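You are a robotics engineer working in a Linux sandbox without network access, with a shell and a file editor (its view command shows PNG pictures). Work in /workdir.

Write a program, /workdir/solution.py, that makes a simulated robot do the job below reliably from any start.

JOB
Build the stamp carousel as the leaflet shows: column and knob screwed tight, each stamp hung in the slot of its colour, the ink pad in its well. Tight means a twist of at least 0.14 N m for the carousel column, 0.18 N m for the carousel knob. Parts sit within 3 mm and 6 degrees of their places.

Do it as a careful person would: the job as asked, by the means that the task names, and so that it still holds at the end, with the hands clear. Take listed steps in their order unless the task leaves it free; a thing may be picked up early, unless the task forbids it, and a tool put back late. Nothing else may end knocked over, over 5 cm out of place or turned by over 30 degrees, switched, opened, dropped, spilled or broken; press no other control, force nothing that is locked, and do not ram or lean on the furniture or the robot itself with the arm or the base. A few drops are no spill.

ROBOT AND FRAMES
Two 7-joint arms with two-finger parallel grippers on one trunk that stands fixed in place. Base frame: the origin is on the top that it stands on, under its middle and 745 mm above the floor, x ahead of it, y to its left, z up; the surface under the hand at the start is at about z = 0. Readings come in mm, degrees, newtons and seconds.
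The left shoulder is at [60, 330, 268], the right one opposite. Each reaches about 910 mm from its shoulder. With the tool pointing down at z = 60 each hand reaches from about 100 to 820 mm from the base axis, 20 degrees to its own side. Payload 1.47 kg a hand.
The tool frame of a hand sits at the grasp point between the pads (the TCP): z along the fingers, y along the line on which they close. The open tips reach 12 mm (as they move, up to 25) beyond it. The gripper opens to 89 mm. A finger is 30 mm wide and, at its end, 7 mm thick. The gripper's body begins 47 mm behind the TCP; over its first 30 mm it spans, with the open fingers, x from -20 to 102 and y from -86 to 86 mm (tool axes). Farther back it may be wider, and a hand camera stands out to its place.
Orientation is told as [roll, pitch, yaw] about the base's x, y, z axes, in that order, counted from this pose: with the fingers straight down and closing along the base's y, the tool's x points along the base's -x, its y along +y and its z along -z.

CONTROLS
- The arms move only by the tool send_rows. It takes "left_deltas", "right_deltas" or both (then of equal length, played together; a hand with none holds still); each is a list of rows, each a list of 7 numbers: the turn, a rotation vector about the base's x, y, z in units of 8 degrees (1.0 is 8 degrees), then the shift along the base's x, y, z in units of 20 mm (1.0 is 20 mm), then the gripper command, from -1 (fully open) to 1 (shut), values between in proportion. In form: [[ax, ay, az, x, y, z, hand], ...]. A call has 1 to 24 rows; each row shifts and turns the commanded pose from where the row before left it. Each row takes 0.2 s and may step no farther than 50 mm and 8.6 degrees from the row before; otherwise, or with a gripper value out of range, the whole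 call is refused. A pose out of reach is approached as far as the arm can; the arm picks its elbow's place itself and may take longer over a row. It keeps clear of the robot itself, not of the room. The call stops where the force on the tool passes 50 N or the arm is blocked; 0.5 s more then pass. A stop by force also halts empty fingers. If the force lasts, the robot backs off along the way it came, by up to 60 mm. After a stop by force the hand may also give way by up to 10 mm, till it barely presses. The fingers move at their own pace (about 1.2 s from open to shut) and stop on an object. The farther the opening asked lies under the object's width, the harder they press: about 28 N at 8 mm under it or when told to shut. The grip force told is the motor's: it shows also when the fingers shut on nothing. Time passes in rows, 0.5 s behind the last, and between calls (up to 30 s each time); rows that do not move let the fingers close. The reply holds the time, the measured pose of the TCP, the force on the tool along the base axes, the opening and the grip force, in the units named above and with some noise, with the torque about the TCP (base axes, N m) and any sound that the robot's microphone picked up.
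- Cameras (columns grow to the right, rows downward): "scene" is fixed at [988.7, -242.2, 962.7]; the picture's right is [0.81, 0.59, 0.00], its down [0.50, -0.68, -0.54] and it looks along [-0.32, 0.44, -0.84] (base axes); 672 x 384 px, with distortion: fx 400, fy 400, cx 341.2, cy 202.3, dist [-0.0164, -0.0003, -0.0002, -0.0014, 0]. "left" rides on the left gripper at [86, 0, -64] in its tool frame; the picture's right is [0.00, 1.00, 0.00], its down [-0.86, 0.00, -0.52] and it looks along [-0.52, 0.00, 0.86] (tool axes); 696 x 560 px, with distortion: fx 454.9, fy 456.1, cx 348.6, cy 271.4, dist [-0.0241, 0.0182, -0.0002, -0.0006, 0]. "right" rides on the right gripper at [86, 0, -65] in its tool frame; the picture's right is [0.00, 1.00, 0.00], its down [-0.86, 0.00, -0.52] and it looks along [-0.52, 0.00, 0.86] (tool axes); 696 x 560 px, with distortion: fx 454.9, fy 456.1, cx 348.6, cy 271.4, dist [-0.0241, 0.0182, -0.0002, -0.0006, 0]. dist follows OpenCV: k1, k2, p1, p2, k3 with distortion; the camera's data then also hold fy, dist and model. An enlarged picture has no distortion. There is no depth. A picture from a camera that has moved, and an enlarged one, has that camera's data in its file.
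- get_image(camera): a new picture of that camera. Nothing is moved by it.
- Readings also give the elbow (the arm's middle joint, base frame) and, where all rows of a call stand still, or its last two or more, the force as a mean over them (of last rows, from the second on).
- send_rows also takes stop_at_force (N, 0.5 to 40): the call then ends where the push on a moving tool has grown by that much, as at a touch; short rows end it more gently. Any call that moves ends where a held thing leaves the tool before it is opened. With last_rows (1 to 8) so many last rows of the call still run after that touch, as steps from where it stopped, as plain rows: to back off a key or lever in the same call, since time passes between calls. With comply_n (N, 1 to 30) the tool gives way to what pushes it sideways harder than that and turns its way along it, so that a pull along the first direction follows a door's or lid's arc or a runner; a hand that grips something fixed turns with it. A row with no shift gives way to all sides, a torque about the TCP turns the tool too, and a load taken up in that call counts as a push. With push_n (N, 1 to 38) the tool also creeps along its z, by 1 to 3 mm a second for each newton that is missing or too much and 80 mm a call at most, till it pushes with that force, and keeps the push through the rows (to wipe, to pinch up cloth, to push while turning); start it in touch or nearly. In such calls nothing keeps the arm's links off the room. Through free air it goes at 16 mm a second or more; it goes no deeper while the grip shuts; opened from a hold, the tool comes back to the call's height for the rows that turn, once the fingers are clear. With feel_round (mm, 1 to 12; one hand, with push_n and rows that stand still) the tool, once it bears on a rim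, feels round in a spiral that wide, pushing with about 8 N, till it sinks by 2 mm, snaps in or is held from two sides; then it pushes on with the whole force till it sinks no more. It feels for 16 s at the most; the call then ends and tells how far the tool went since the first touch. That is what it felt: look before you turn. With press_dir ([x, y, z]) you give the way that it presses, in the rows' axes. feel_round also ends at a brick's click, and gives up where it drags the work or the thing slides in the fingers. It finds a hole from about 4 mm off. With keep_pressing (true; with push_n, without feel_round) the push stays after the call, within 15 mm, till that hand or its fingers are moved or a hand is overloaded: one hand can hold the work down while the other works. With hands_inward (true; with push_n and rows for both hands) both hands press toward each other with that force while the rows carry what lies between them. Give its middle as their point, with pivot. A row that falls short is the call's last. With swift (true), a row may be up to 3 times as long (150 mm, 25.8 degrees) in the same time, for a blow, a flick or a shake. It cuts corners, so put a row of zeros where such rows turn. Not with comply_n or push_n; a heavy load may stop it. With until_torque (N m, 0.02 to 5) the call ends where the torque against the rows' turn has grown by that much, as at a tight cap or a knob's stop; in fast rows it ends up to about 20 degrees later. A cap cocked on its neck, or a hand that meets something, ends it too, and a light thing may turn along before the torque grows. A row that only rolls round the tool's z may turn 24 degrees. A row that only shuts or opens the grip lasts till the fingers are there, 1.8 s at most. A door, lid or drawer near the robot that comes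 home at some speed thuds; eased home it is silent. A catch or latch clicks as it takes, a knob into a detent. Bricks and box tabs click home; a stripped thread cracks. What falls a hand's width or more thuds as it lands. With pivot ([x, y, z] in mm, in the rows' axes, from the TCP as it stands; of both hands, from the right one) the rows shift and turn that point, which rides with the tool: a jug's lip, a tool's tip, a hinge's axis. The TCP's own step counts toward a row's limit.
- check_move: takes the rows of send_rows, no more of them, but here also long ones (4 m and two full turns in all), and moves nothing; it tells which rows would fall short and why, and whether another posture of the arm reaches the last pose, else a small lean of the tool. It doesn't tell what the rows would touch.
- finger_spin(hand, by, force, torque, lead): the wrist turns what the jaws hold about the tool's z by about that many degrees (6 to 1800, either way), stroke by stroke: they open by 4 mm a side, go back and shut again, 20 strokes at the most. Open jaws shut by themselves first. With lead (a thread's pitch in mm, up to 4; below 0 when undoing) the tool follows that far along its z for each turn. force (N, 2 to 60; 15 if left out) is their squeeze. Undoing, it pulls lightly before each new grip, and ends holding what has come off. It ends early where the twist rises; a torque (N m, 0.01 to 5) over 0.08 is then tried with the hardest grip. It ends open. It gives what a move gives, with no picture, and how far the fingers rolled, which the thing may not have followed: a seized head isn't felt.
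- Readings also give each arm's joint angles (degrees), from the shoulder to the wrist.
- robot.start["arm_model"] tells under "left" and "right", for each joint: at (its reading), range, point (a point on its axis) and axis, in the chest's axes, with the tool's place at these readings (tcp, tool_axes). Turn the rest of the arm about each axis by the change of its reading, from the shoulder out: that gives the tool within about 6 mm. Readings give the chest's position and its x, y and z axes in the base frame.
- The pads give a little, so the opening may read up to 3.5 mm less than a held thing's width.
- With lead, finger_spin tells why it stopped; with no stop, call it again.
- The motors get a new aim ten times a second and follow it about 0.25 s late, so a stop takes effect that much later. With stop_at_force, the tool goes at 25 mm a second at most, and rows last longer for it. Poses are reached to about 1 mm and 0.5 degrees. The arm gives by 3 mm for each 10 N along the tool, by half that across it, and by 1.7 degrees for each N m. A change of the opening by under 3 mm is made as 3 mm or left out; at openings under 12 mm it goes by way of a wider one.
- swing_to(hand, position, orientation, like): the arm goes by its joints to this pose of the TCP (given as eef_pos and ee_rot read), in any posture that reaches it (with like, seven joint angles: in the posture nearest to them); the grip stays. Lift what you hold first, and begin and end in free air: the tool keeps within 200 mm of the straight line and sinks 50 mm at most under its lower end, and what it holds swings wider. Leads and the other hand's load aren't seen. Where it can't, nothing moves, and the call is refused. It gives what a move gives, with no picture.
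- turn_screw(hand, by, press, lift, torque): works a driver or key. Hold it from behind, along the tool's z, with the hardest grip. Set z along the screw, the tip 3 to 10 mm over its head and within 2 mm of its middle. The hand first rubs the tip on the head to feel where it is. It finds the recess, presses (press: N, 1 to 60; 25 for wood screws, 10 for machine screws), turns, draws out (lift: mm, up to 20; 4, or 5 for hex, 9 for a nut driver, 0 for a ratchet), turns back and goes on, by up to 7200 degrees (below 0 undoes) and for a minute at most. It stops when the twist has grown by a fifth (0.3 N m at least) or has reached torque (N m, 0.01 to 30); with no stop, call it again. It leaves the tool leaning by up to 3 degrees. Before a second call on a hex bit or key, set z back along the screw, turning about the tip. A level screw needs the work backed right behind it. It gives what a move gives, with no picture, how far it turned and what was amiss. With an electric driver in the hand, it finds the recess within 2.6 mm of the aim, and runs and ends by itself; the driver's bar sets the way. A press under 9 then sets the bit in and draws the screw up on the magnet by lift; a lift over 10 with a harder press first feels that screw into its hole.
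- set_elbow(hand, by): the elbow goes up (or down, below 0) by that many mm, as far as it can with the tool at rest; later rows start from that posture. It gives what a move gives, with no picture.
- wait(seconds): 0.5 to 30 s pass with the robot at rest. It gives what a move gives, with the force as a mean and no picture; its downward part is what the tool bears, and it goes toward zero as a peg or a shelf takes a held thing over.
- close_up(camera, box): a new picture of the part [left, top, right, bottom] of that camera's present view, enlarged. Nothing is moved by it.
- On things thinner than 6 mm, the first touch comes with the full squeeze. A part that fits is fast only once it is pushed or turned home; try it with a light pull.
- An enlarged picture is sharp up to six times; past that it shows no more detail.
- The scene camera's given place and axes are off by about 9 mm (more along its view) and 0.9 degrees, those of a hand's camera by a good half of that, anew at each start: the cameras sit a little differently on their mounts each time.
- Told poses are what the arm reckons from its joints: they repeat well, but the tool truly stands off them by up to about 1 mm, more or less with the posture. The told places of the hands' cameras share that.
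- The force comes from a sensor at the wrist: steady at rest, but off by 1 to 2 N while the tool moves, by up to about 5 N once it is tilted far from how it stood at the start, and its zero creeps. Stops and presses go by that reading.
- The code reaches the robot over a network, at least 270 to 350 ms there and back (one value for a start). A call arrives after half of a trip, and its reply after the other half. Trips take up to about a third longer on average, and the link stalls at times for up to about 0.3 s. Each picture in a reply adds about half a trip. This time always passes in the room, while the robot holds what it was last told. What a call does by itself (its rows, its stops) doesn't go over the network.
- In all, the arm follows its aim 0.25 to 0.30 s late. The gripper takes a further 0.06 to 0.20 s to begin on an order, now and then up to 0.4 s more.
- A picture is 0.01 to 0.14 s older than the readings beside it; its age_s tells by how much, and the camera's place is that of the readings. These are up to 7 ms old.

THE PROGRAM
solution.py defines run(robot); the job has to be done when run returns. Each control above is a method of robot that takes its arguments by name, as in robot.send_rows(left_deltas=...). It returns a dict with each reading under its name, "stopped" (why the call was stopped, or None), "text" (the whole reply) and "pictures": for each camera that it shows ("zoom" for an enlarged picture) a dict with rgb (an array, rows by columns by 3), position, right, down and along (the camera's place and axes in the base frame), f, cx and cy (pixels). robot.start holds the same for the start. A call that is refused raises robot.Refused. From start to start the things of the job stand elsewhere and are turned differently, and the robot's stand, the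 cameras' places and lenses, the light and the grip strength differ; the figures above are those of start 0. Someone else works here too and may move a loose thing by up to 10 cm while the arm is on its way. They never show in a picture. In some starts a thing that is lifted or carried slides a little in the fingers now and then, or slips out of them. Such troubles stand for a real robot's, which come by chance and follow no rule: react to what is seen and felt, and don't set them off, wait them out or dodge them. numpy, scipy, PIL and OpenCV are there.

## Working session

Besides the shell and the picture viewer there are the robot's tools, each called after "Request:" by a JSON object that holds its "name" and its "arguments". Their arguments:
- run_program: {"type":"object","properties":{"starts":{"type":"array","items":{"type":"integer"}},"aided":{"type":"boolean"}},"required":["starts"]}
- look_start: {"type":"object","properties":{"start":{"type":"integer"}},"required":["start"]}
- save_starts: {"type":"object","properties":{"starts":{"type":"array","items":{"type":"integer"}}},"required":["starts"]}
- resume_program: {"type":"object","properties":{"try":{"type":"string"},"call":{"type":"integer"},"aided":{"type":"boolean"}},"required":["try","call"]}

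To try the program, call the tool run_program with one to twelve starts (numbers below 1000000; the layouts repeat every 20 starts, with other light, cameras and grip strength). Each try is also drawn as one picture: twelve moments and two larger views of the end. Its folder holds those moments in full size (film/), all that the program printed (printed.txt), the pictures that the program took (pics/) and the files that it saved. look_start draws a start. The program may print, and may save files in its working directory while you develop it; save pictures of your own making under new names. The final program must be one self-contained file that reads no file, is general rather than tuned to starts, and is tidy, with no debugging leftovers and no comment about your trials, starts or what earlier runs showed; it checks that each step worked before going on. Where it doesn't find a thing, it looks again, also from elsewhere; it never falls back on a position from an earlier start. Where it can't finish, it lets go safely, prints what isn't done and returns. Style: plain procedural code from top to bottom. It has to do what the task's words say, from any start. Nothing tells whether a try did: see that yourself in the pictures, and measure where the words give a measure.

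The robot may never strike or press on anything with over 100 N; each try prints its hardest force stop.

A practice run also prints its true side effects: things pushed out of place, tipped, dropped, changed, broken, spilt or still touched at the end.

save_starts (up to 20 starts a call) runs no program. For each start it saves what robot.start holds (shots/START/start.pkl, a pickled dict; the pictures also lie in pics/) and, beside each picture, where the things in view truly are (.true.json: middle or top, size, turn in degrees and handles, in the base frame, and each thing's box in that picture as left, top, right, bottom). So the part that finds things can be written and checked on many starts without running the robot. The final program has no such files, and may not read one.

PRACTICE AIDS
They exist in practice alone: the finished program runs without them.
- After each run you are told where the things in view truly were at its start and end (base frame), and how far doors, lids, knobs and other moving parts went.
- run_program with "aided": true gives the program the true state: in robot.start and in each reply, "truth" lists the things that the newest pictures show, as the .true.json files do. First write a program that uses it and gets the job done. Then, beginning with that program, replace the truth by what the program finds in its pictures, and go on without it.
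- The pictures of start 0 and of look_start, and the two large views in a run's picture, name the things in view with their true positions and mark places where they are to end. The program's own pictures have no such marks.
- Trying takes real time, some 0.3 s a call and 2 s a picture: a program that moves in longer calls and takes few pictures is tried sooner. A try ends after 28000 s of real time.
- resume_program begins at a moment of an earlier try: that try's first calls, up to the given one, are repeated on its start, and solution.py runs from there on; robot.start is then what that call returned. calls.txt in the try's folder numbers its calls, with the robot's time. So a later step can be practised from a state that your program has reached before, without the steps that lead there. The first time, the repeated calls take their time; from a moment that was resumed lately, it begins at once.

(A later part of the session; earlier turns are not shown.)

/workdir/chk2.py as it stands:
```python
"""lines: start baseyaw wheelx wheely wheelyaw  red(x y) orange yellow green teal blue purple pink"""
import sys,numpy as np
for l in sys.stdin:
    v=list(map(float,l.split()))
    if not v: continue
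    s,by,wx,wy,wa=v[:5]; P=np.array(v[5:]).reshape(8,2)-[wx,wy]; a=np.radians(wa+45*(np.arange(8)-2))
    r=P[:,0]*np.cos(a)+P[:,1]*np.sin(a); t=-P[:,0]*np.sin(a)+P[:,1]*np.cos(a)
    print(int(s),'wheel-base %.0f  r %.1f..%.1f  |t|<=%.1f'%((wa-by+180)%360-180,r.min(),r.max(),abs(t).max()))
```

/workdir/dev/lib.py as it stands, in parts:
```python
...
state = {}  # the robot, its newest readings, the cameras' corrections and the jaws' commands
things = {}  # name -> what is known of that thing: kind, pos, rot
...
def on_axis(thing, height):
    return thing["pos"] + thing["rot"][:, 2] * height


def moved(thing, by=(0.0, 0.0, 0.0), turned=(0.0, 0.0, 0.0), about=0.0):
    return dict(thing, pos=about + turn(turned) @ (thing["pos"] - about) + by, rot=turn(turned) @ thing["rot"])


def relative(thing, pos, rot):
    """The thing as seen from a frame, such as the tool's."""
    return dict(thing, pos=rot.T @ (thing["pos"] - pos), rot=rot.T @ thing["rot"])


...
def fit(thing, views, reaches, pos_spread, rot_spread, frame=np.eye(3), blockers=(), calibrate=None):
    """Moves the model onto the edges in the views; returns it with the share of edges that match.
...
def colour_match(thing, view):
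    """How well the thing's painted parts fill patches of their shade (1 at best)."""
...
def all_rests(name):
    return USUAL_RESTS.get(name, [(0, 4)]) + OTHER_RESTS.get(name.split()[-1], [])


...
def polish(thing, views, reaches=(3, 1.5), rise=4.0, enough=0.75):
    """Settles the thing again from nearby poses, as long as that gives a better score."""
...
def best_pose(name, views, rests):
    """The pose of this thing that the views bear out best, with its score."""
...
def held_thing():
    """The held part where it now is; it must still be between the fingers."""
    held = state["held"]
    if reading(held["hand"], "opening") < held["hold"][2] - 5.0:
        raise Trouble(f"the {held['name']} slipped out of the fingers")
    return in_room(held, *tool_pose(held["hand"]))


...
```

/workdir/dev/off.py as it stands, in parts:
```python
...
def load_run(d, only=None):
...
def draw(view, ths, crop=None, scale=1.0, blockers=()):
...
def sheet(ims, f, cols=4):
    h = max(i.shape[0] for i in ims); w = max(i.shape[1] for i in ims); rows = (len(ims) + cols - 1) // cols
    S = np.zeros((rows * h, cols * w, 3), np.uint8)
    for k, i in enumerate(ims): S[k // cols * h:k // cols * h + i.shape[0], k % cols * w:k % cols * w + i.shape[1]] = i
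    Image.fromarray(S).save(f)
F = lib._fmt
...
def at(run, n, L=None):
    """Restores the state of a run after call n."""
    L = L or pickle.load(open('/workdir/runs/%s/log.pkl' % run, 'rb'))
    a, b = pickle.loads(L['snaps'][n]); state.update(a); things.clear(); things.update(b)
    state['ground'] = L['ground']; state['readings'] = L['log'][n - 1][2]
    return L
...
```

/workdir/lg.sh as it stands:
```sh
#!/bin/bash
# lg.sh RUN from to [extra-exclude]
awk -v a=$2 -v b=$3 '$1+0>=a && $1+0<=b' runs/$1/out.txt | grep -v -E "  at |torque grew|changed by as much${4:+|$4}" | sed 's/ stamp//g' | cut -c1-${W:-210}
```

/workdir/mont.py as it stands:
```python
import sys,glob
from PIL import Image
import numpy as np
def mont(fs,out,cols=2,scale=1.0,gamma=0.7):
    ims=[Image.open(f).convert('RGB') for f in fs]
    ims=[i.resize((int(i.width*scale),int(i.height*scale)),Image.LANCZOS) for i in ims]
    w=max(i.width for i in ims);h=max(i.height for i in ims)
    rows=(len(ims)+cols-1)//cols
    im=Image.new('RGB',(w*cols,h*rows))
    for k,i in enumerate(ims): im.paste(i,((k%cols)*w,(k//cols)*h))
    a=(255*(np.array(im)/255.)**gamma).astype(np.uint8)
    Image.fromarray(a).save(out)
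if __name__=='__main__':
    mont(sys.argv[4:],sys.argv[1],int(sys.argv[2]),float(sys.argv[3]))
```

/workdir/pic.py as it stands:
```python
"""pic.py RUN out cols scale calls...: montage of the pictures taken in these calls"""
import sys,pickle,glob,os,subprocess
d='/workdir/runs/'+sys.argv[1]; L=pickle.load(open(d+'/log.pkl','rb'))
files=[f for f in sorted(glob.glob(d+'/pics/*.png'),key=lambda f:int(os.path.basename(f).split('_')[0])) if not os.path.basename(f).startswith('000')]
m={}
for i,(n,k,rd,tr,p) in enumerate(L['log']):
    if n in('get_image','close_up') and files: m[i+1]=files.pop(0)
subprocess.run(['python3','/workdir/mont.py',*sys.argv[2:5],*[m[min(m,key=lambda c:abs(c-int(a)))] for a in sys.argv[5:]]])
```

```bash
cd /workdir && python3 chk2.py <<'E'
800 13 497 190 14 511 133 545 160 552 204 527 239 483 246 448 219 441 176 467 140
802 10 508 261 9 519 204 557 227 566 271 542 308 499 318 461 295 452 251 475 215
803 -81 591 315 -81 536 306 558 268 601 257 638 281 649 323 626 361 582 371 545 349
806 -87 552 287 -88 495 284 513 244 554 230 596 247 610 289 592 330 550 345 510 326
807 -132 567 286 -132 524 325 508 284 528 244 569 228 609 247 624 289 605 329 564 345
809 76 552 213 77 609 199 602 243 566 271 523 263 497 227 503 183 539 157 582 164
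815 -112 634 269 -139 597 313 576 273 591 232 629 210 672 225 691 265 678 308 639 326
816 -156 610 247 -154 585 299 554 265 558 220 591 193 636 194 665 228 661 271 628 302
818 158 601 225 159 622 278 578 277 546 245 548 202 580 172 624 172 655 204 655 248
819 -142 595 272 -144 561 319 538 281 548 238 587 215 629 227 653 263 642 306 604 329
E
ls runs/043_start815 | head; W=170 ./lg.sh 043_start815 0 900 "found|slid" | grep -E "wheel|slots|hung|TROUBLE" | head -50
```

```text
800 wheel-base 1  r 56.6..58.7  |t|<=1.0
802 wheel-base -1  r 56.6..59.6  |t|<=1.9
803 wheel-base 0  r 55.7..58.9  |t|<=1.3
806 wheel-base -1  r 57.0..59.5  |t|<=1.0
807 wheel-base 0  r 57.1..59.1  |t|<=1.1
809 wheel-base 1  r 56.7..59.7  |t|<=1.9
815 wheel-base -27  r 56.7..59.2  |t|<=1.0
816 wheel-base 2  r 56.4..59.0  |t|<=1.5
818 wheel-base 1  r 56.9..58.7  |t|<=1.0
819 wheel-base -2  r 56.4..58.7  |t|<=1.1
calls.txt
film
film.png
log.pkl
out.txt
pics
printed.txt
solution.py
30 73s calibrated right <wheel [489.7 -148.0 8.0] t0.0>-176 y18.1> 0.89 [1.6 2.6 -11.0 -0.5 -0.2 0.1] 
121 306s plan wheel direct left [6 28 24 8] 0 2.30 [489.7 -148.0 41.9] [-135.00 [0.0 -0.0 0.0]]
124 314s seen <wheel [489.3 -147.8 8.0] t0.0>-143 y18.1> 1.12 was <wheel [489.7 -148.0 8.0] t0.0>-176 y18.1> 
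127 322s gripped wheel 0.00 22.70 23.70
131 332s held <wheel [-0.4 -0.7 33.5] t179.6>107 y23.6> 0.62 was <wheel [0.0 0.1 34.5] t179.9>135 y27.1> 
138 349s in place? <wheel [634.6 269.2 76.5] t0.3>100 y-111.6> 0.88 0.91 0.90 [0.8 0.1 0.5] 
279 656s slots <wheel [634.4 269.0 76.0] t0.0>168 y-139.6> 1.00 0.55 
289 676s wheel <wheel [634.7 269.0 76.0] t0.2>43 y-140.6> 0.42 
297 692s hung <pink [639.2 325.3 42.8] t0.2>-141 y40.3> <pink [639.1 326.8 43.0] t0.0>0 y85.4> [-1.1 -0.1 2.0]
311 717s wheel <wheel [634.3 269.0 76.0] t0.1>162 y-139.6> 0.50 
318 732s hung <teal [672.3 224.8 42.9] t0.2>148 y-57.1> <teal [671.4 224.3 43.0] t0.0>0 y-50.4> [-1.4 -0.2 2.9]
332 759s wheel <wheel [634.1 269.5 76.0] t0.1>-86 y-141.7> 0.93 
340 776s hung <yellow [589.2 234.5 42.1] t0.2>-167 y8.6> <yellow [588.0 234.3 43.0] t0.0>0 y-142.7> [-0.9 -0.4 1.9]
354 803s wheel <wheel [634.0 269.2 76.0] t0.2>-79 y-143.2> 0.29 
361 818s hung <blue [691.6 261.8 43.4] t0.1>131 y-26.0> <blue [691.6 261.7 43.0] t0.0>0 y-7.8> [-0.9 -0.1 3.2]
375 846s wheel <wheel [634.0 269.6 76.0] t0.0>-155 y-141.8> 0.37 
382 861s hung <green [626.4 210.7 42.8] t0.2>-30 y-112.4> <green [626.4 212.0 42.9] t0.0>0 y-97.7> [-0.4 -0.3 1.4]
397 889s wheel <wheel [634.3 269.4 76.0] t0.1>38 y-143.0> 0.32 
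405 905s hung <purple [679.7 304.7 43.0] t0.2>29 y-18.0> <purple [679.9 305.1 43.0] t0.0>0 y37.9> [-0.7 -0.1 1.0]
419 930s wheel <wheel [633.7 269.0 76.0] t0.1>-172 y-142.9> 0.96 
426 946s hung <red [598.1 315.3 42.7] t0.0>-41 y-84.1> <red [598.6 315.2 42.9] t0.0>0 y127.2> [-0.6 0.2 1.9]
440 973s wheel <wheel [633.9 269.0 76.0] t0.2>166 y-140.9> 1.00 
446 988s hung <orange [575.6 275.3 42.9] t0.2>-68 y-40.6> <orange [576.2 275.0 42.7] t0.0>0 y174.1> [-0.7 0.1 0.9]
452 994s slots <wheel [634.3 269.3 76.0] t0.2>125 y-138.9> 0.95 0.42 
488 1063s slots <wheel [634.7 269.1 76.0] t0.2>-15 y-139.1> 0.96 0.43 
```

```bash
cd /workdir && for s in 802 803 816; do echo == $s; grep -v -E "  at |changed by as much|found" runs/043_start$s/out.txt | grep -B9 -A10 "TROUBLE.*not seen in its place" | sed 's/ stamp//g' | cut -c1-150; done; echo == 800; grep -v -E "  at |changed by as much|found" runs/043_start800/out.txt | grep -B9 -A8 "TROUBLE.*come to bear" | cut -c1-170
```

```text
== 802
391 902s wheel <wheel [509.5 260.9 76.0] t0.9>102 y11.1> 0.84 
394 913s slid 0.00 -0.01 -0.22 
395 914s slid 0.00 -1.29 -0.08 
396 915s slid 0.00 -2.20 1.11 
398 918s hung <orange [558.3 228.1 44.3] t0.2>8 y90.1> <orange [557.2 227.9 43.7] t0.0>0 y-34.7> [-0.4 -0.2 0.9]
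402 922s in place? <orange [559.8 229.9 44.1] t0.4>-55 y-34.7> 0.89 0.83 3.38 [2.7 2.0 0.4] 
404 926s in place? <orange [559.7 230.3 44.1] t0.2>-18 y-34.7> 0.99 0.80 3.46 [2.5 2.4 0.5] 
406 930s in place? <orange [559.2 230.5 43.7] t0.7>74 y-34.8> 0.98 0.89 3.34 [2.1 2.6 0.1] 
409 939s in place? <orange [559.1 231.1 44.4] t0.7>-124 y-34.6> 0.99 0.88 3.78 [1.9 3.2 0.7] 
409 939s TROUBLE the orange is not seen in its place
413 946s slots <wheel [508.9 261.1 76.0] t0.2>151 y13.7> 0.96 0.50 
415 948s in place? <orange [559.7 230.3 44.1] t0.2>-20 y-31.3> 0.97 0.80 1.64 [1.2 -0.7 0.9] 
415 948s plan pink direct left [38 59 22 7.50] 20 1.97 [706.4 688.4 64.9] [-150.00 [10.0 -17.3 0.0]]
418 954s seen <pink [711.7 690.5 0.0] t0.0>-120 y0.1> 1.16 was <pink [711.6 691.4 0.0] t0.0>-26 y-0.1> 
421 962s gripped pink 0.00 22.00 22.70
425 971s held <pink [-16.6 -0.5 63.8] t159.9>3 y32.9> 0.83 was <pink [-16.8 -1.1 64.0] t159.9>0 y31.3> 
425 971s wheel <wheel [509.1 261.3 76.0] t0.1>133 y13.6> 1.00 
428 981s slid 0.00 -0.54 -0.07 
429 982s slid 0.00 -1.55 0.27 
430 984s slid 0.00 -2.23 1.51 
== 803
464 1056s wheel <wheel [591.7 313.6 76.0] t0.4>-145 y-80.0> 0.46 
467 1067s slid 0.00 0.16 -0.12 
468 1068s slid 0.00 -1.01 0.10 
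469 1069s slid 0.00 -1.42 2.24 
471 1072s hung <teal [649.7 324.3 43.2] t0.3>-35 y-94.3> <teal [648.7 324.0 43.3] t0.0>0 y10.2> [1.0 -0.1 0.3]
475 1076s in place? <teal [649.5 320.4 44.9] t4.5>97 y10.2> 0.52 0.63 4.08 [0.8 -3.7 1.6] 
477 1079s in place? <teal [648.9 320.1 43.5] t4.5>99 y10.2> 0.53 0.61 3.98 [0.2 -4.0 0.2] 
479 1084s in place? <teal [649.0 320.1 43.5] t0.7>111 y10.3> 0.99 0.79 3.98 [0.3 -4.0 0.2] 
482 1092s in place? <teal [649.5 323.3 40.3] t1.5>9 y10.1> 0.49 0.74 3.22 [0.8 -0.7 -3.0] 
482 1092s TROUBLE the teal is not seen in its place
486 1099s slots <wheel [591.0 314.4 76.0] t0.2>126 y-83.1> 0.90 0.43 
488 1101s in place? <teal [649.0 320.8 43.9] t0.2>67 y6.9> 0.96 0.76 1.04 [0.4 -0.6 0.8] 
488 1101s plan orange relay left [38 59 22 7.50] -25 4.01 [629.3 732.6 30.2] [90.01 [25.0 0.0 -0.0]]
491 1114s seen <orange [629.8 691.5 15.1] t94.0>90 y-70.7> 0.86 was <orange [629.3 691.4 15.1] t94.0>90 y-71.5> 
494 1122s gripped orange 0.00 21.60 23.20
496 1125s rest <orange [534.4 653.0 13.9] t90.0>-60 y-150.4> 18.32 [-60.00 [-25.2 -14.3 0.0]]
499 1136s held <orange [45.2 -1.0 -6.1] t55.9>180 y-3.3> 0.90 was <orange [44.3 0.9 -3.5] t61.0>-180 y-3.2> 
501 1142s touch 33.50 <orange [534.0 653.8 21.4] t90.0>-60 y-149.0> [0.7 -0.2 -1.2]
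504 1146s plan orange relay left [38 59 22 7.50] 45 3.14 [564.2 601.4 37.1] [-60.10 [39.0 22.4 -0.0]]
507 1152s seen <orange [537.4 650.1 23.1] t94.0>-60 y136.7> 0.96 was <orange [534.0 653.8 21.4] t90.0>-60 y-149.0> 
== 816
659 1485s wheel <wheel [609.5 246.1 76.0] t0.1>-172 y-156.1> 1.00 
662 1496s slid 0.00 0.46 0.20 
663 1497s slid 0.00 -0.60 0.11 
664 1498s slid 0.00 -1.81 1.17 
666 1501s hung <orange [555.0 267.7 42.6] t0.4>-109 y-91.2> <orange [555.5 267.3 42.9] t0.0>0 y158.6> [0.1 0.2 0.4]
670 1506s in place? <orange [554.3 264.7 43.8] t0.2>-54 y158.5> 0.99 0.70 2.98 [-1.2 -2.6 0.9] 
672 1508s in place? <orange [553.4 265.0 44.1] t0.7>-7 y158.5> 0.99 0.75 3.34 [-2.1 -2.3 1.2] 
674 1513s in place? <orange [554.1 264.9 44.0] t0.7>99 y158.6> 0.98 0.82 3.01 [-1.4 -2.5 1.1] 
677 1521s in place? <orange [553.7 265.4 44.2] t0.7>-96 y158.5> 0.98 0.92 2.92 [-1.8 -1.9 1.3] 
677 1521s TROUBLE the orange is not seen in its place
681 1527s slots <wheel [609.7 247.0 76.0] t0.1>-74 y-153.9> 0.95 0.48 
683 1530s in place? <orange [553.4 265.0 43.9] t0.8>-6 y161.1> 1.00 0.74 1.77 [-1.3 -0.7 0.9] 
683 1530s plan pad direct left [0 20 77 -2] 0 2.64 [486.4 698.1 33.8] [153.69 [-6.8 0.8 0.0]]
686 1535s seen <pad [486.3 694.8 5.8] t7.3>89 y153.9> 1.19 was <pad [486.0 694.7 5.4] t6.9>83 y153.8> 
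689 1543s gripped pad 0.00 76.80 27.30
694 1554s held <pad [-0.2 0.4 32.4] t179.9>127 y-179.8> 0.91 was <pad [-0.4 -0.9 29.6] t179.7>83 y179.8> 
695 1554s base <base [568.4 228.8 0.0] t0.0>-3 y-156.2> 0.91 [-0.1 -0.1 -0.0]
697 1560s lowered 7.31 1.31 [0.1 0.2 -0.3] 
701 1564s in place? <pad [482.7 212.5 13.2] t0.3>26 y-156.2> 1.00 0.96 1.29 [0.2 -0.3 1.2] 
703 1571s slots <wheel [609.6 247.0 76.0] t0.1>-50 y-153.8> 0.96 0.48 
== 800
233 567s held <knob [-13.0 0.2 40.9] t151.0>1 y-15.5> 0.67 was <knob [0.1 0.9 43.2] t179.8>0 y-14.4> 
233 567s column <column [496.5 189.7 18.0] t0.0>-148 y13.6> 0.87 [-0.3 -0.3 -0.0]
235 572s held <knob [-23.8 0.3 32.4] t127.4>1 y-22.0> 0.70 was <knob [-13.0 0.2 40.9] t151.0>1 y-15.5> 
235 572s column <column [496.5 189.7 18.0] t0.0>-25 y13.6> 0.00 [0.0 0.0 -0.0]
236 572s base <base [540.2 201.6 0.0] t0.0>-32 y13.5> 1.00 [-0.0 1.4 -0.0]
238 576s held <knob [-23.7 0.1 31.6] t125.7>0 y-22.9> 0.80 was <knob [-23.8 0.3 32.4] t127.4>1 y-22.0> 
238 576s column <column [496.5 191.1 18.0] t0.0>-32 y13.5> 0.00 [0.0 0.0 -0.0]
239 576s base <base [540.2 202.1 0.0] t0.0>-33 y13.6> 1.00 [0.0 0.4 -0.0]
241 583s lowered 0.00 -6.22 [0.6 0.3 -0.1] 
241 583s TROUBLE the knob does not come to bear on its seat
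243 586s rest <knob [444.0 -90.0 0.0] t0.0>-120 y-106.3> 8.51 [60.00 [-46.9 27.5 0.0]]
245 590s held <knob [-23.8 0.1 31.9] t126.9>1 y-21.6> 0.79 was <knob [-23.7 0.1 31.6] t125.7>0 y-22.9> 
247 597s touch 23.90 <knob [444.3 -89.8 -2.0] t0.2>-65 y-106.9> [0.6 1.1 0.2]
253 610s score 0.69
253 610s plan knob direct left [20 31 27.40 8.50] 0 0.00 [444.4 -89.9 39.8] [135.00 [0.2 0.1 -0.0]]
255 616s doubt <knob [444.3 -89.8 -2.0] t0.2>-65 y-106.9> [<knob [446.8 -88.1 -0.0] t0.0>-74 y-106.9> 0.35] 
255 616s score 0.89
256 616s seen <knob [446.1 -87.6 39.2] t180.0>122 y179.9> 1.06 was <knob [444.3 -89.8 -2.0] t0.2>-65 y-106.9> 
```

```bash
cd /workdir && W=170 ./lg.sh 043_start800 205 233 "found|slid"; W=170 ./lg.sh 043_start800 256 312 "found|slid|stroke"; python3 pic.py 043_start800 v/a.png 4 0.5 226 233 235 238 245 253 256 
```

```text
207 509s gripped knob 0.00 27.70 27.60
209 512s rest <knob [516.0 -78.0 0.0] t0.0>100 y55.0> 4.03 [-80.00 [14.6 2.5 -0.0]]
210 514s    >> set_elbow right hand out of reach, approached as far as the arm can: row 1
212 518s held <knob [-14.1 0.3 34.2] t140.1>3 y54.6> 0.87 was <knob [-6.2 -0.3 41.4] t165.2>0 y46.0> 
212 518s rest <knob [516.0 -78.0 0.0] t0.0>-23 y-67.1> 4.84 [160.00 [-15.4 -36.8 0.0]]
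215 527s held <knob [-14.1 0.0 33.7] t139.6>2 y54.1> 0.86 was <knob [-14.1 0.3 34.2] t140.1>3 y54.6> 
218 533s touch 37.30 <knob [515.7 -77.7 11.3] t0.3>5 y-66.5> [0.5 -1.1 0.1]
221 538s plan knob direct left [20 31 27.40 8.50] 0 0.01 [515.9 -77.7 53.1] [165.00 [-0.0 0.3 0.0]]
222 540s    >> set_elbow right hand out of reach, approached as far as the arm can: row 1
225 549s doubt <knob [515.7 -77.7 11.3] t0.3>5 y-66.5> [<knob [515.3 -77.4 8.0] t0.0>-12 y-66.8> 0.35] 
226 549s seen <knob [499.8 -74.5 0.0] t0.0>-51 y-0.5> 0.47 was <knob [515.7 -77.7 11.3] t0.3>5 y-66.5> 
229 559s gripped knob 0.00 27.70 28.30
233 567s held <knob [-13.0 0.2 40.9] t151.0>1 y-15.5> 0.67 was <knob [0.1 0.9 43.2] t179.8>0 y-14.4> 
233 567s column <column [496.5 189.7 18.0] t0.0>-148 y13.6> 0.87 [-0.3 -0.3 -0.0]
256 616s seen <knob [446.1 -87.6 39.2] t180.0>122 y179.9> 1.06 was <knob [444.3 -89.8 -2.0] t0.2>-65 y-106.9> 
256 616s plan knob relay right [0 20 13.20 7] 55 5.49 [456.6 -98.0 48.0] [-45.00 [38.9 38.9 -0.0]]
258 638s    >> set_elbow right hand out of reach, approached as far as the arm can: row 1
262 646s seen <knob [446.7 -88.2 39.2] t180.0>144 y-179.3> 1.05 was <knob [446.1 -87.6 39.2] t180.0>122 y179.9> 
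265 654s gripped knob 0.00 13.00 27.60
267 657s rest <knob [455.6 -162.0 13.7] t90.0>80 y-9.9> 18.50 [80.00 [34.5 -6.0 0.0]]
268 659s    >> set_elbow right hand out of reach, approached as far as the arm can: row 1
271 670s held <knob [12.5 0.7 19.9] t54.4>180 y-60.4> 0.89 was <knob [8.5 -0.2 21.6] t55.0>180 y-60.8> 
274 676s touch 36.70 <knob [455.3 -162.3 23.7] t89.9>80 y-10.1> [-0.5 -0.3 0.6]
277 680s plan knob relay left [20 31 27.40 8.50] 55 3.79 [462.2 -124.0 38.0] [79.83 [-54.1 9.7 0.0]]
282 694s seen <knob [454.4 -157.3 14.2] t70.0>78 y46.0> 0.54 was <knob [455.3 -162.3 23.7] t89.9>80 y-10.1> 
282 694s plan knob relay left [20 31 27.40 8.50] 35 2.40 [461.2 -124.7 38.3] [78.24 [-34.3 7.1 0.0]]
285 705s seen <knob [455.0 -157.1 23.8] t94.0>80 y-26.0> 0.88 was <knob [454.4 -157.3 14.2] t70.0>78 y46.0> 
285 705s plan knob relay left [20 31 27.40 8.50] 55 3.98 [461.9 -118.9 36.0] [79.77 [-54.1 9.8 0.0]]
288 714s seen <knob [455.5 -156.8 23.8] t94.0>80 y-25.4> 1.15 was <knob [455.0 -157.1 23.8] t94.0>80 y-26.0> 
291 722s gripped knob 0.00 27.70 27.40
293 725s rest <knob [482.0 -52.0 0.0] t0.0>-140 y-153.8> 4.78 [-140.00 [-25.2 29.9 0.0]]
296 733s held <knob [15.6 0.9 37.1] t138.6>179 y-162.2> 0.86 was <knob [12.9 0.6 38.9] t140.9>180 y-162.4> 
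298 738s touch 34.40 <knob [482.3 -52.4 8.4] t0.9>60 y-153.5> [0.4 0.9 0.7]
301 743s plan knob direct left [20 31 27.40 8.50] 0 0.05 [482.6 -51.8 50.3] [90.00 [-0.8 0.4 0.0]]
302 745s    >> set_elbow left hand out of reach, approached as far as the arm can: row 1
305 751s seen <knob [478.2 -54.8 8.0] t0.0>112 y0.8> 1.17 was <knob [482.3 -52.4 8.4] t0.9>60 y-153.5> 
308 759s gripped knob 0.00 28.10 27.70
312 766s held <knob [0.2 0.6 41.9] t178.9>-171 y-90.6> 0.89 was <knob [-0.0 0.7 42.3] t179.7>108 y-90.8> 
312 766s column <column [496.2 190.9 18.0] t0.0>-131 y13.4> 0.48 [-0.4 -0.3 -0.0]
```

View /workdir/v/a.png

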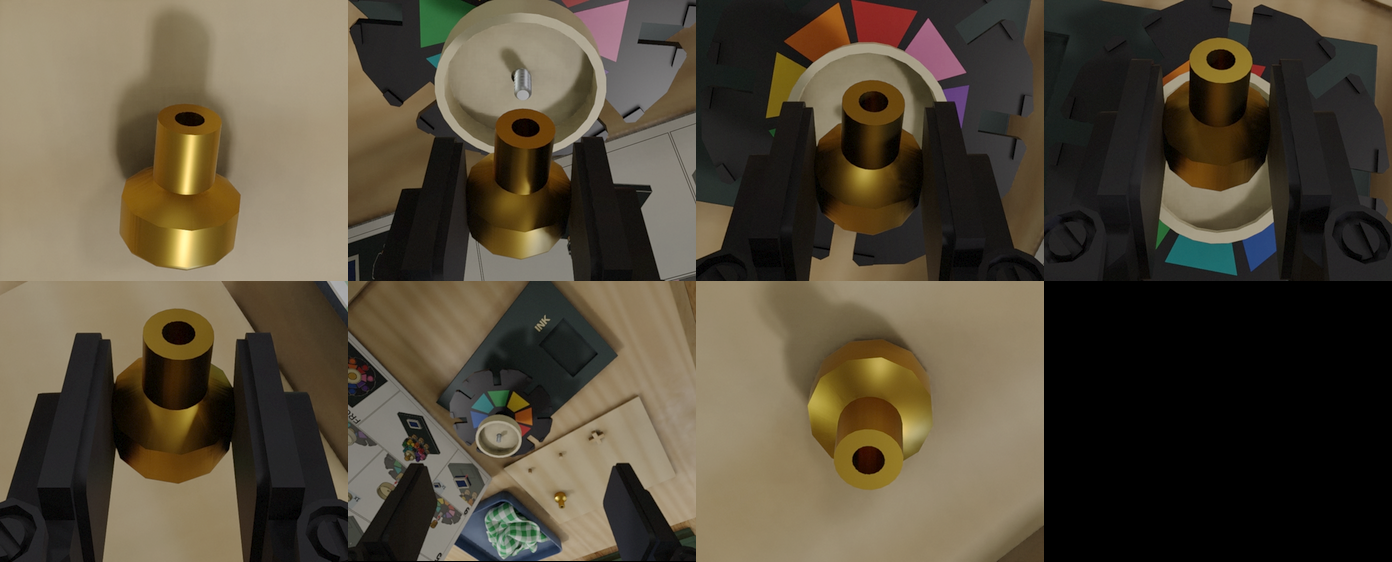

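```bash
cd /workdir/dev && cat > t65.py <<'E'
from off import *
run = '043_start800'
L, V, T = load_run('/workdir/runs/' + run, only=[203, 204, 212, 215, 225, 226, 233])
V = {v['n']: v for v in V}; print(list(V)); ims = []
for n in (212, 233):
    at(run, n - 1, L); state['readings'] = L['log'][n - 1][2]; v = V[n]
    th, (pos, rot) = held_thing(), v['tool']; p = on_axis(th, 25.5); R = []
    for sw in (0, 7, -7, 14, -14, 24, -24, 45, -45, 70, -70, 90, -90, 110, -110, 180):
        f, m = fit(moved(th, turned=rot[:, 1] * sw, about=p), [v], (3, 1.5, 0.6), (3, 1, 2), (1, 5, 3), rot)
        print(n, sw, F(relative(f, pos, rot)), '%.2f' % m, '%.1f' % np.linalg.norm(on_axis(f, 25.5) - p), '%.2f' % colour_match(f, v)); R.append((f, m))
    ims += [draw(v, [R[0][0]], scale=0.6), draw(v, [max(R, key=by_score)[0]], scale=0.6)]
at(run, 224, L); v = V[225]
for rest in all_rests('knob'):
    t, s = best_pose('knob', [v], [rest]); print(rest, F(t), '%.2f' % s, F(polish(t, [V[226]], (3, 1.5, 0.7), enough=0.65)) if t else '')
at(run, 226, L)
ims += [draw(V[226], [things['knob']], scale=0.6), draw(V[204], [], scale=0.6)]
sheet(ims, '/workdir/v/a.png', 3)
E
python3 t65.py
```

```text
[7, 26, 203, 204, 212, 215, 225, 226, 233]
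212 0 <knob [-5.4 0.6 40.5] t166.6>3 y46.5> 0.79 1.5 0.73
212 7 <knob [-5.4 0.5 40.6] t166.8>3 y46.8> 0.80 1.5 0.73
212 -7 <knob [-5.5 0.6 40.5] t166.4>2 y46.4> 0.82 1.5 0.73
212 14 <knob [-3.7 0.4 40.5] t170.2>6 y46.5> 0.72 1.8 0.71
212 -14 <knob [-11.5 0.2 34.9] t144.7>3 y53.1> 0.84 4.1 0.70
212 24 <knob [-2.1 0.2 40.5] t173.3>11 y46.4> 0.75 2.0 0.70
212 -24 <knob [-14.1 0.3 34.2] t140.1>3 y54.6> 0.89 3.2 0.71
212 45 <knob [12.1 0.7 36.9] t152.3>180 y48.3> 0.38 2.6 0.50
212 -45 <knob [-17.9 0.3 29.1] t127.8>2 y59.9> 0.93 4.0 0.70
212 70 <knob [22.3 -0.1 32.2] t131.3>178 y54.7> 0.27 3.3 0.41
212 -70 <knob [-22.7 -0.4 15.2] t92.4>3 y90.5> 0.53 3.8 0.64
212 90 <knob [24.7 0.1 20.3] t99.3>179 y79.8> 0.32 1.3 0.57
212 -90 <knob [-27.3 -0.7 10.3] t75.5>2 y105.6> 0.48 3.0 0.51
212 110 <knob [25.8 -0.7 13.8] t84.7>176 y91.6> 0.43 1.4 0.61
212 -110 <knob [-19.3 0.3 1.6] t54.2>0 y120.4> 0.41 1.2 0.45
212 180 <knob [6.8 0.4 -9.5] t13.2>176 y133.2> 0.56 1.9 0.59
233 0 <knob [-0.0 0.7 41.2] t177.2>34 y-13.9> 0.55 2.2 0.42
233 7 <knob [5.7 0.5 39.7] t171.0>166 y-16.9> 0.53 3.6 0.46
233 -7 <knob [-0.6 1.0 40.6] t173.4>7 y-13.9> 0.46 3.2 0.42
233 14 <knob [5.8 0.6 39.8] t170.6>167 y-16.7> 0.52 3.5 0.46
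233 -14 <knob [-9.6 1.2 40.2] t154.9>-3 y-18.0> 0.68 1.2 0.44
233 24 <knob [13.4 0.8 40.3] t154.7>177 y-17.6> 0.49 2.3 0.42
233 -24 <knob [-12.7 0.2 40.7] t151.1>1 y-15.5> 0.66 1.0 0.45
233 45 <knob [18.1 1.8 34.4] t132.9>-178 y-19.0> 0.50 1.1 0.39
233 -45 <knob [-21.0 0.7 37.3] t134.6>-1 y-20.6> 0.77 3.6 0.45
233 70 <knob [25.0 1.9 23.2] t105.8>-179 y-42.0> 0.54 1.6 0.45
233 -70 <knob [-24.0 -0.0 21.5] t99.6>2 y-54.5> 0.58 1.0 0.42
233 90 <knob [22.6 2.4 16.8] t83.5>-176 y-110.5> 0.87 3.5 0.51
233 -90 <knob [-29.2 -0.6 22.3] t94.6>3 y-70.1> 0.68 4.8 0.42
233 110 <knob [21.1 2.0 12.5] t72.6>-177 y-136.3> 0.62 4.2 0.46
233 -110 <knob [-25.2 0.1 10.1] t66.1>2 y-146.3> 0.50 3.4 0.41
233 180 <knob [1.3 0.4 -6.6] t7.1>174 y-166.1> 0.50 2.3 0.38
(0, 4) <knob [500.2 -74.5 0.0] t0.0>-36 y0.3> 0.45 [<knob [499.8 -74.5 0.0] t0.0>-51 y-0.5> 0.47]
(180, 4) <knob [495.5 -73.5 39.2] t180.0>51 y-179.8> 0.38 [<knob [495.4 -73.5 39.2] t180.0>-34 y177.6> 0.45]
(180, 18) <knob [500.4 -74.8 48.5] t180.0>155 y-179.0> 0.38 [<knob [500.1 -74.8 48.5] t180.0>172 y176.9> 0.45]
(70, 6) <knob [475.9 -64.6 6.2] t70.0>-23 y-17.2> 0.38 [<knob [476.0 -64.0 6.2] t70.0>-26 y11.6> 0.42]
(94, 6) <knob [500.7 -53.8 12.6] t87.2>-110 y-175.8> 0.37 [<knob [502.1 -55.9 15.8] t94.0>-113 y125.1> 0.33]
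(0, 18) <knob [511.0 -79.2 17.3] t0.0>171 y-1.3> 0.34 [<knob [504.7 -75.9 8.0] t0.0>119 y2.0> 0.46]
```

View /workdir/v/a.png

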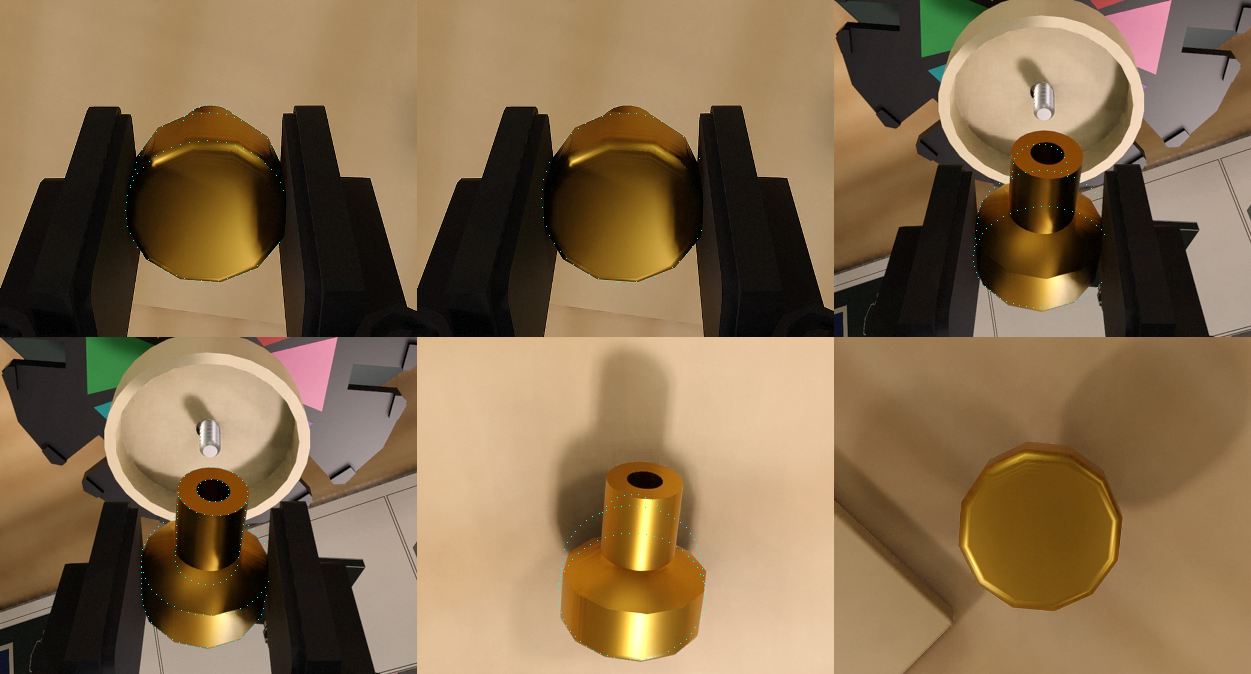

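```bash
cd /workdir && wc -l dev/p*.py && cat build.sh
```

```text
  301 dev/p1.py
  251 dev/p2.py
  352 dev/p3.py
  145 dev/p4.py
  401 dev/p5.py
  446 dev/p6.py
  135 dev/p9.py
 2031 total
#!/bin/bash
cd /workdir
if [ "$1" = final ]; then cat dev/p[1-9].py | grep -v '#DBG' > solution.py
else cat dev/p[1-9].py $1 dev/wrap.py > solution.py; fi
cat dev/p[1-9].py dev/wrap.py > dev/lib.py
python3 -c "import ast;ast.parse(open('/workdir/solution.py').read())"
```

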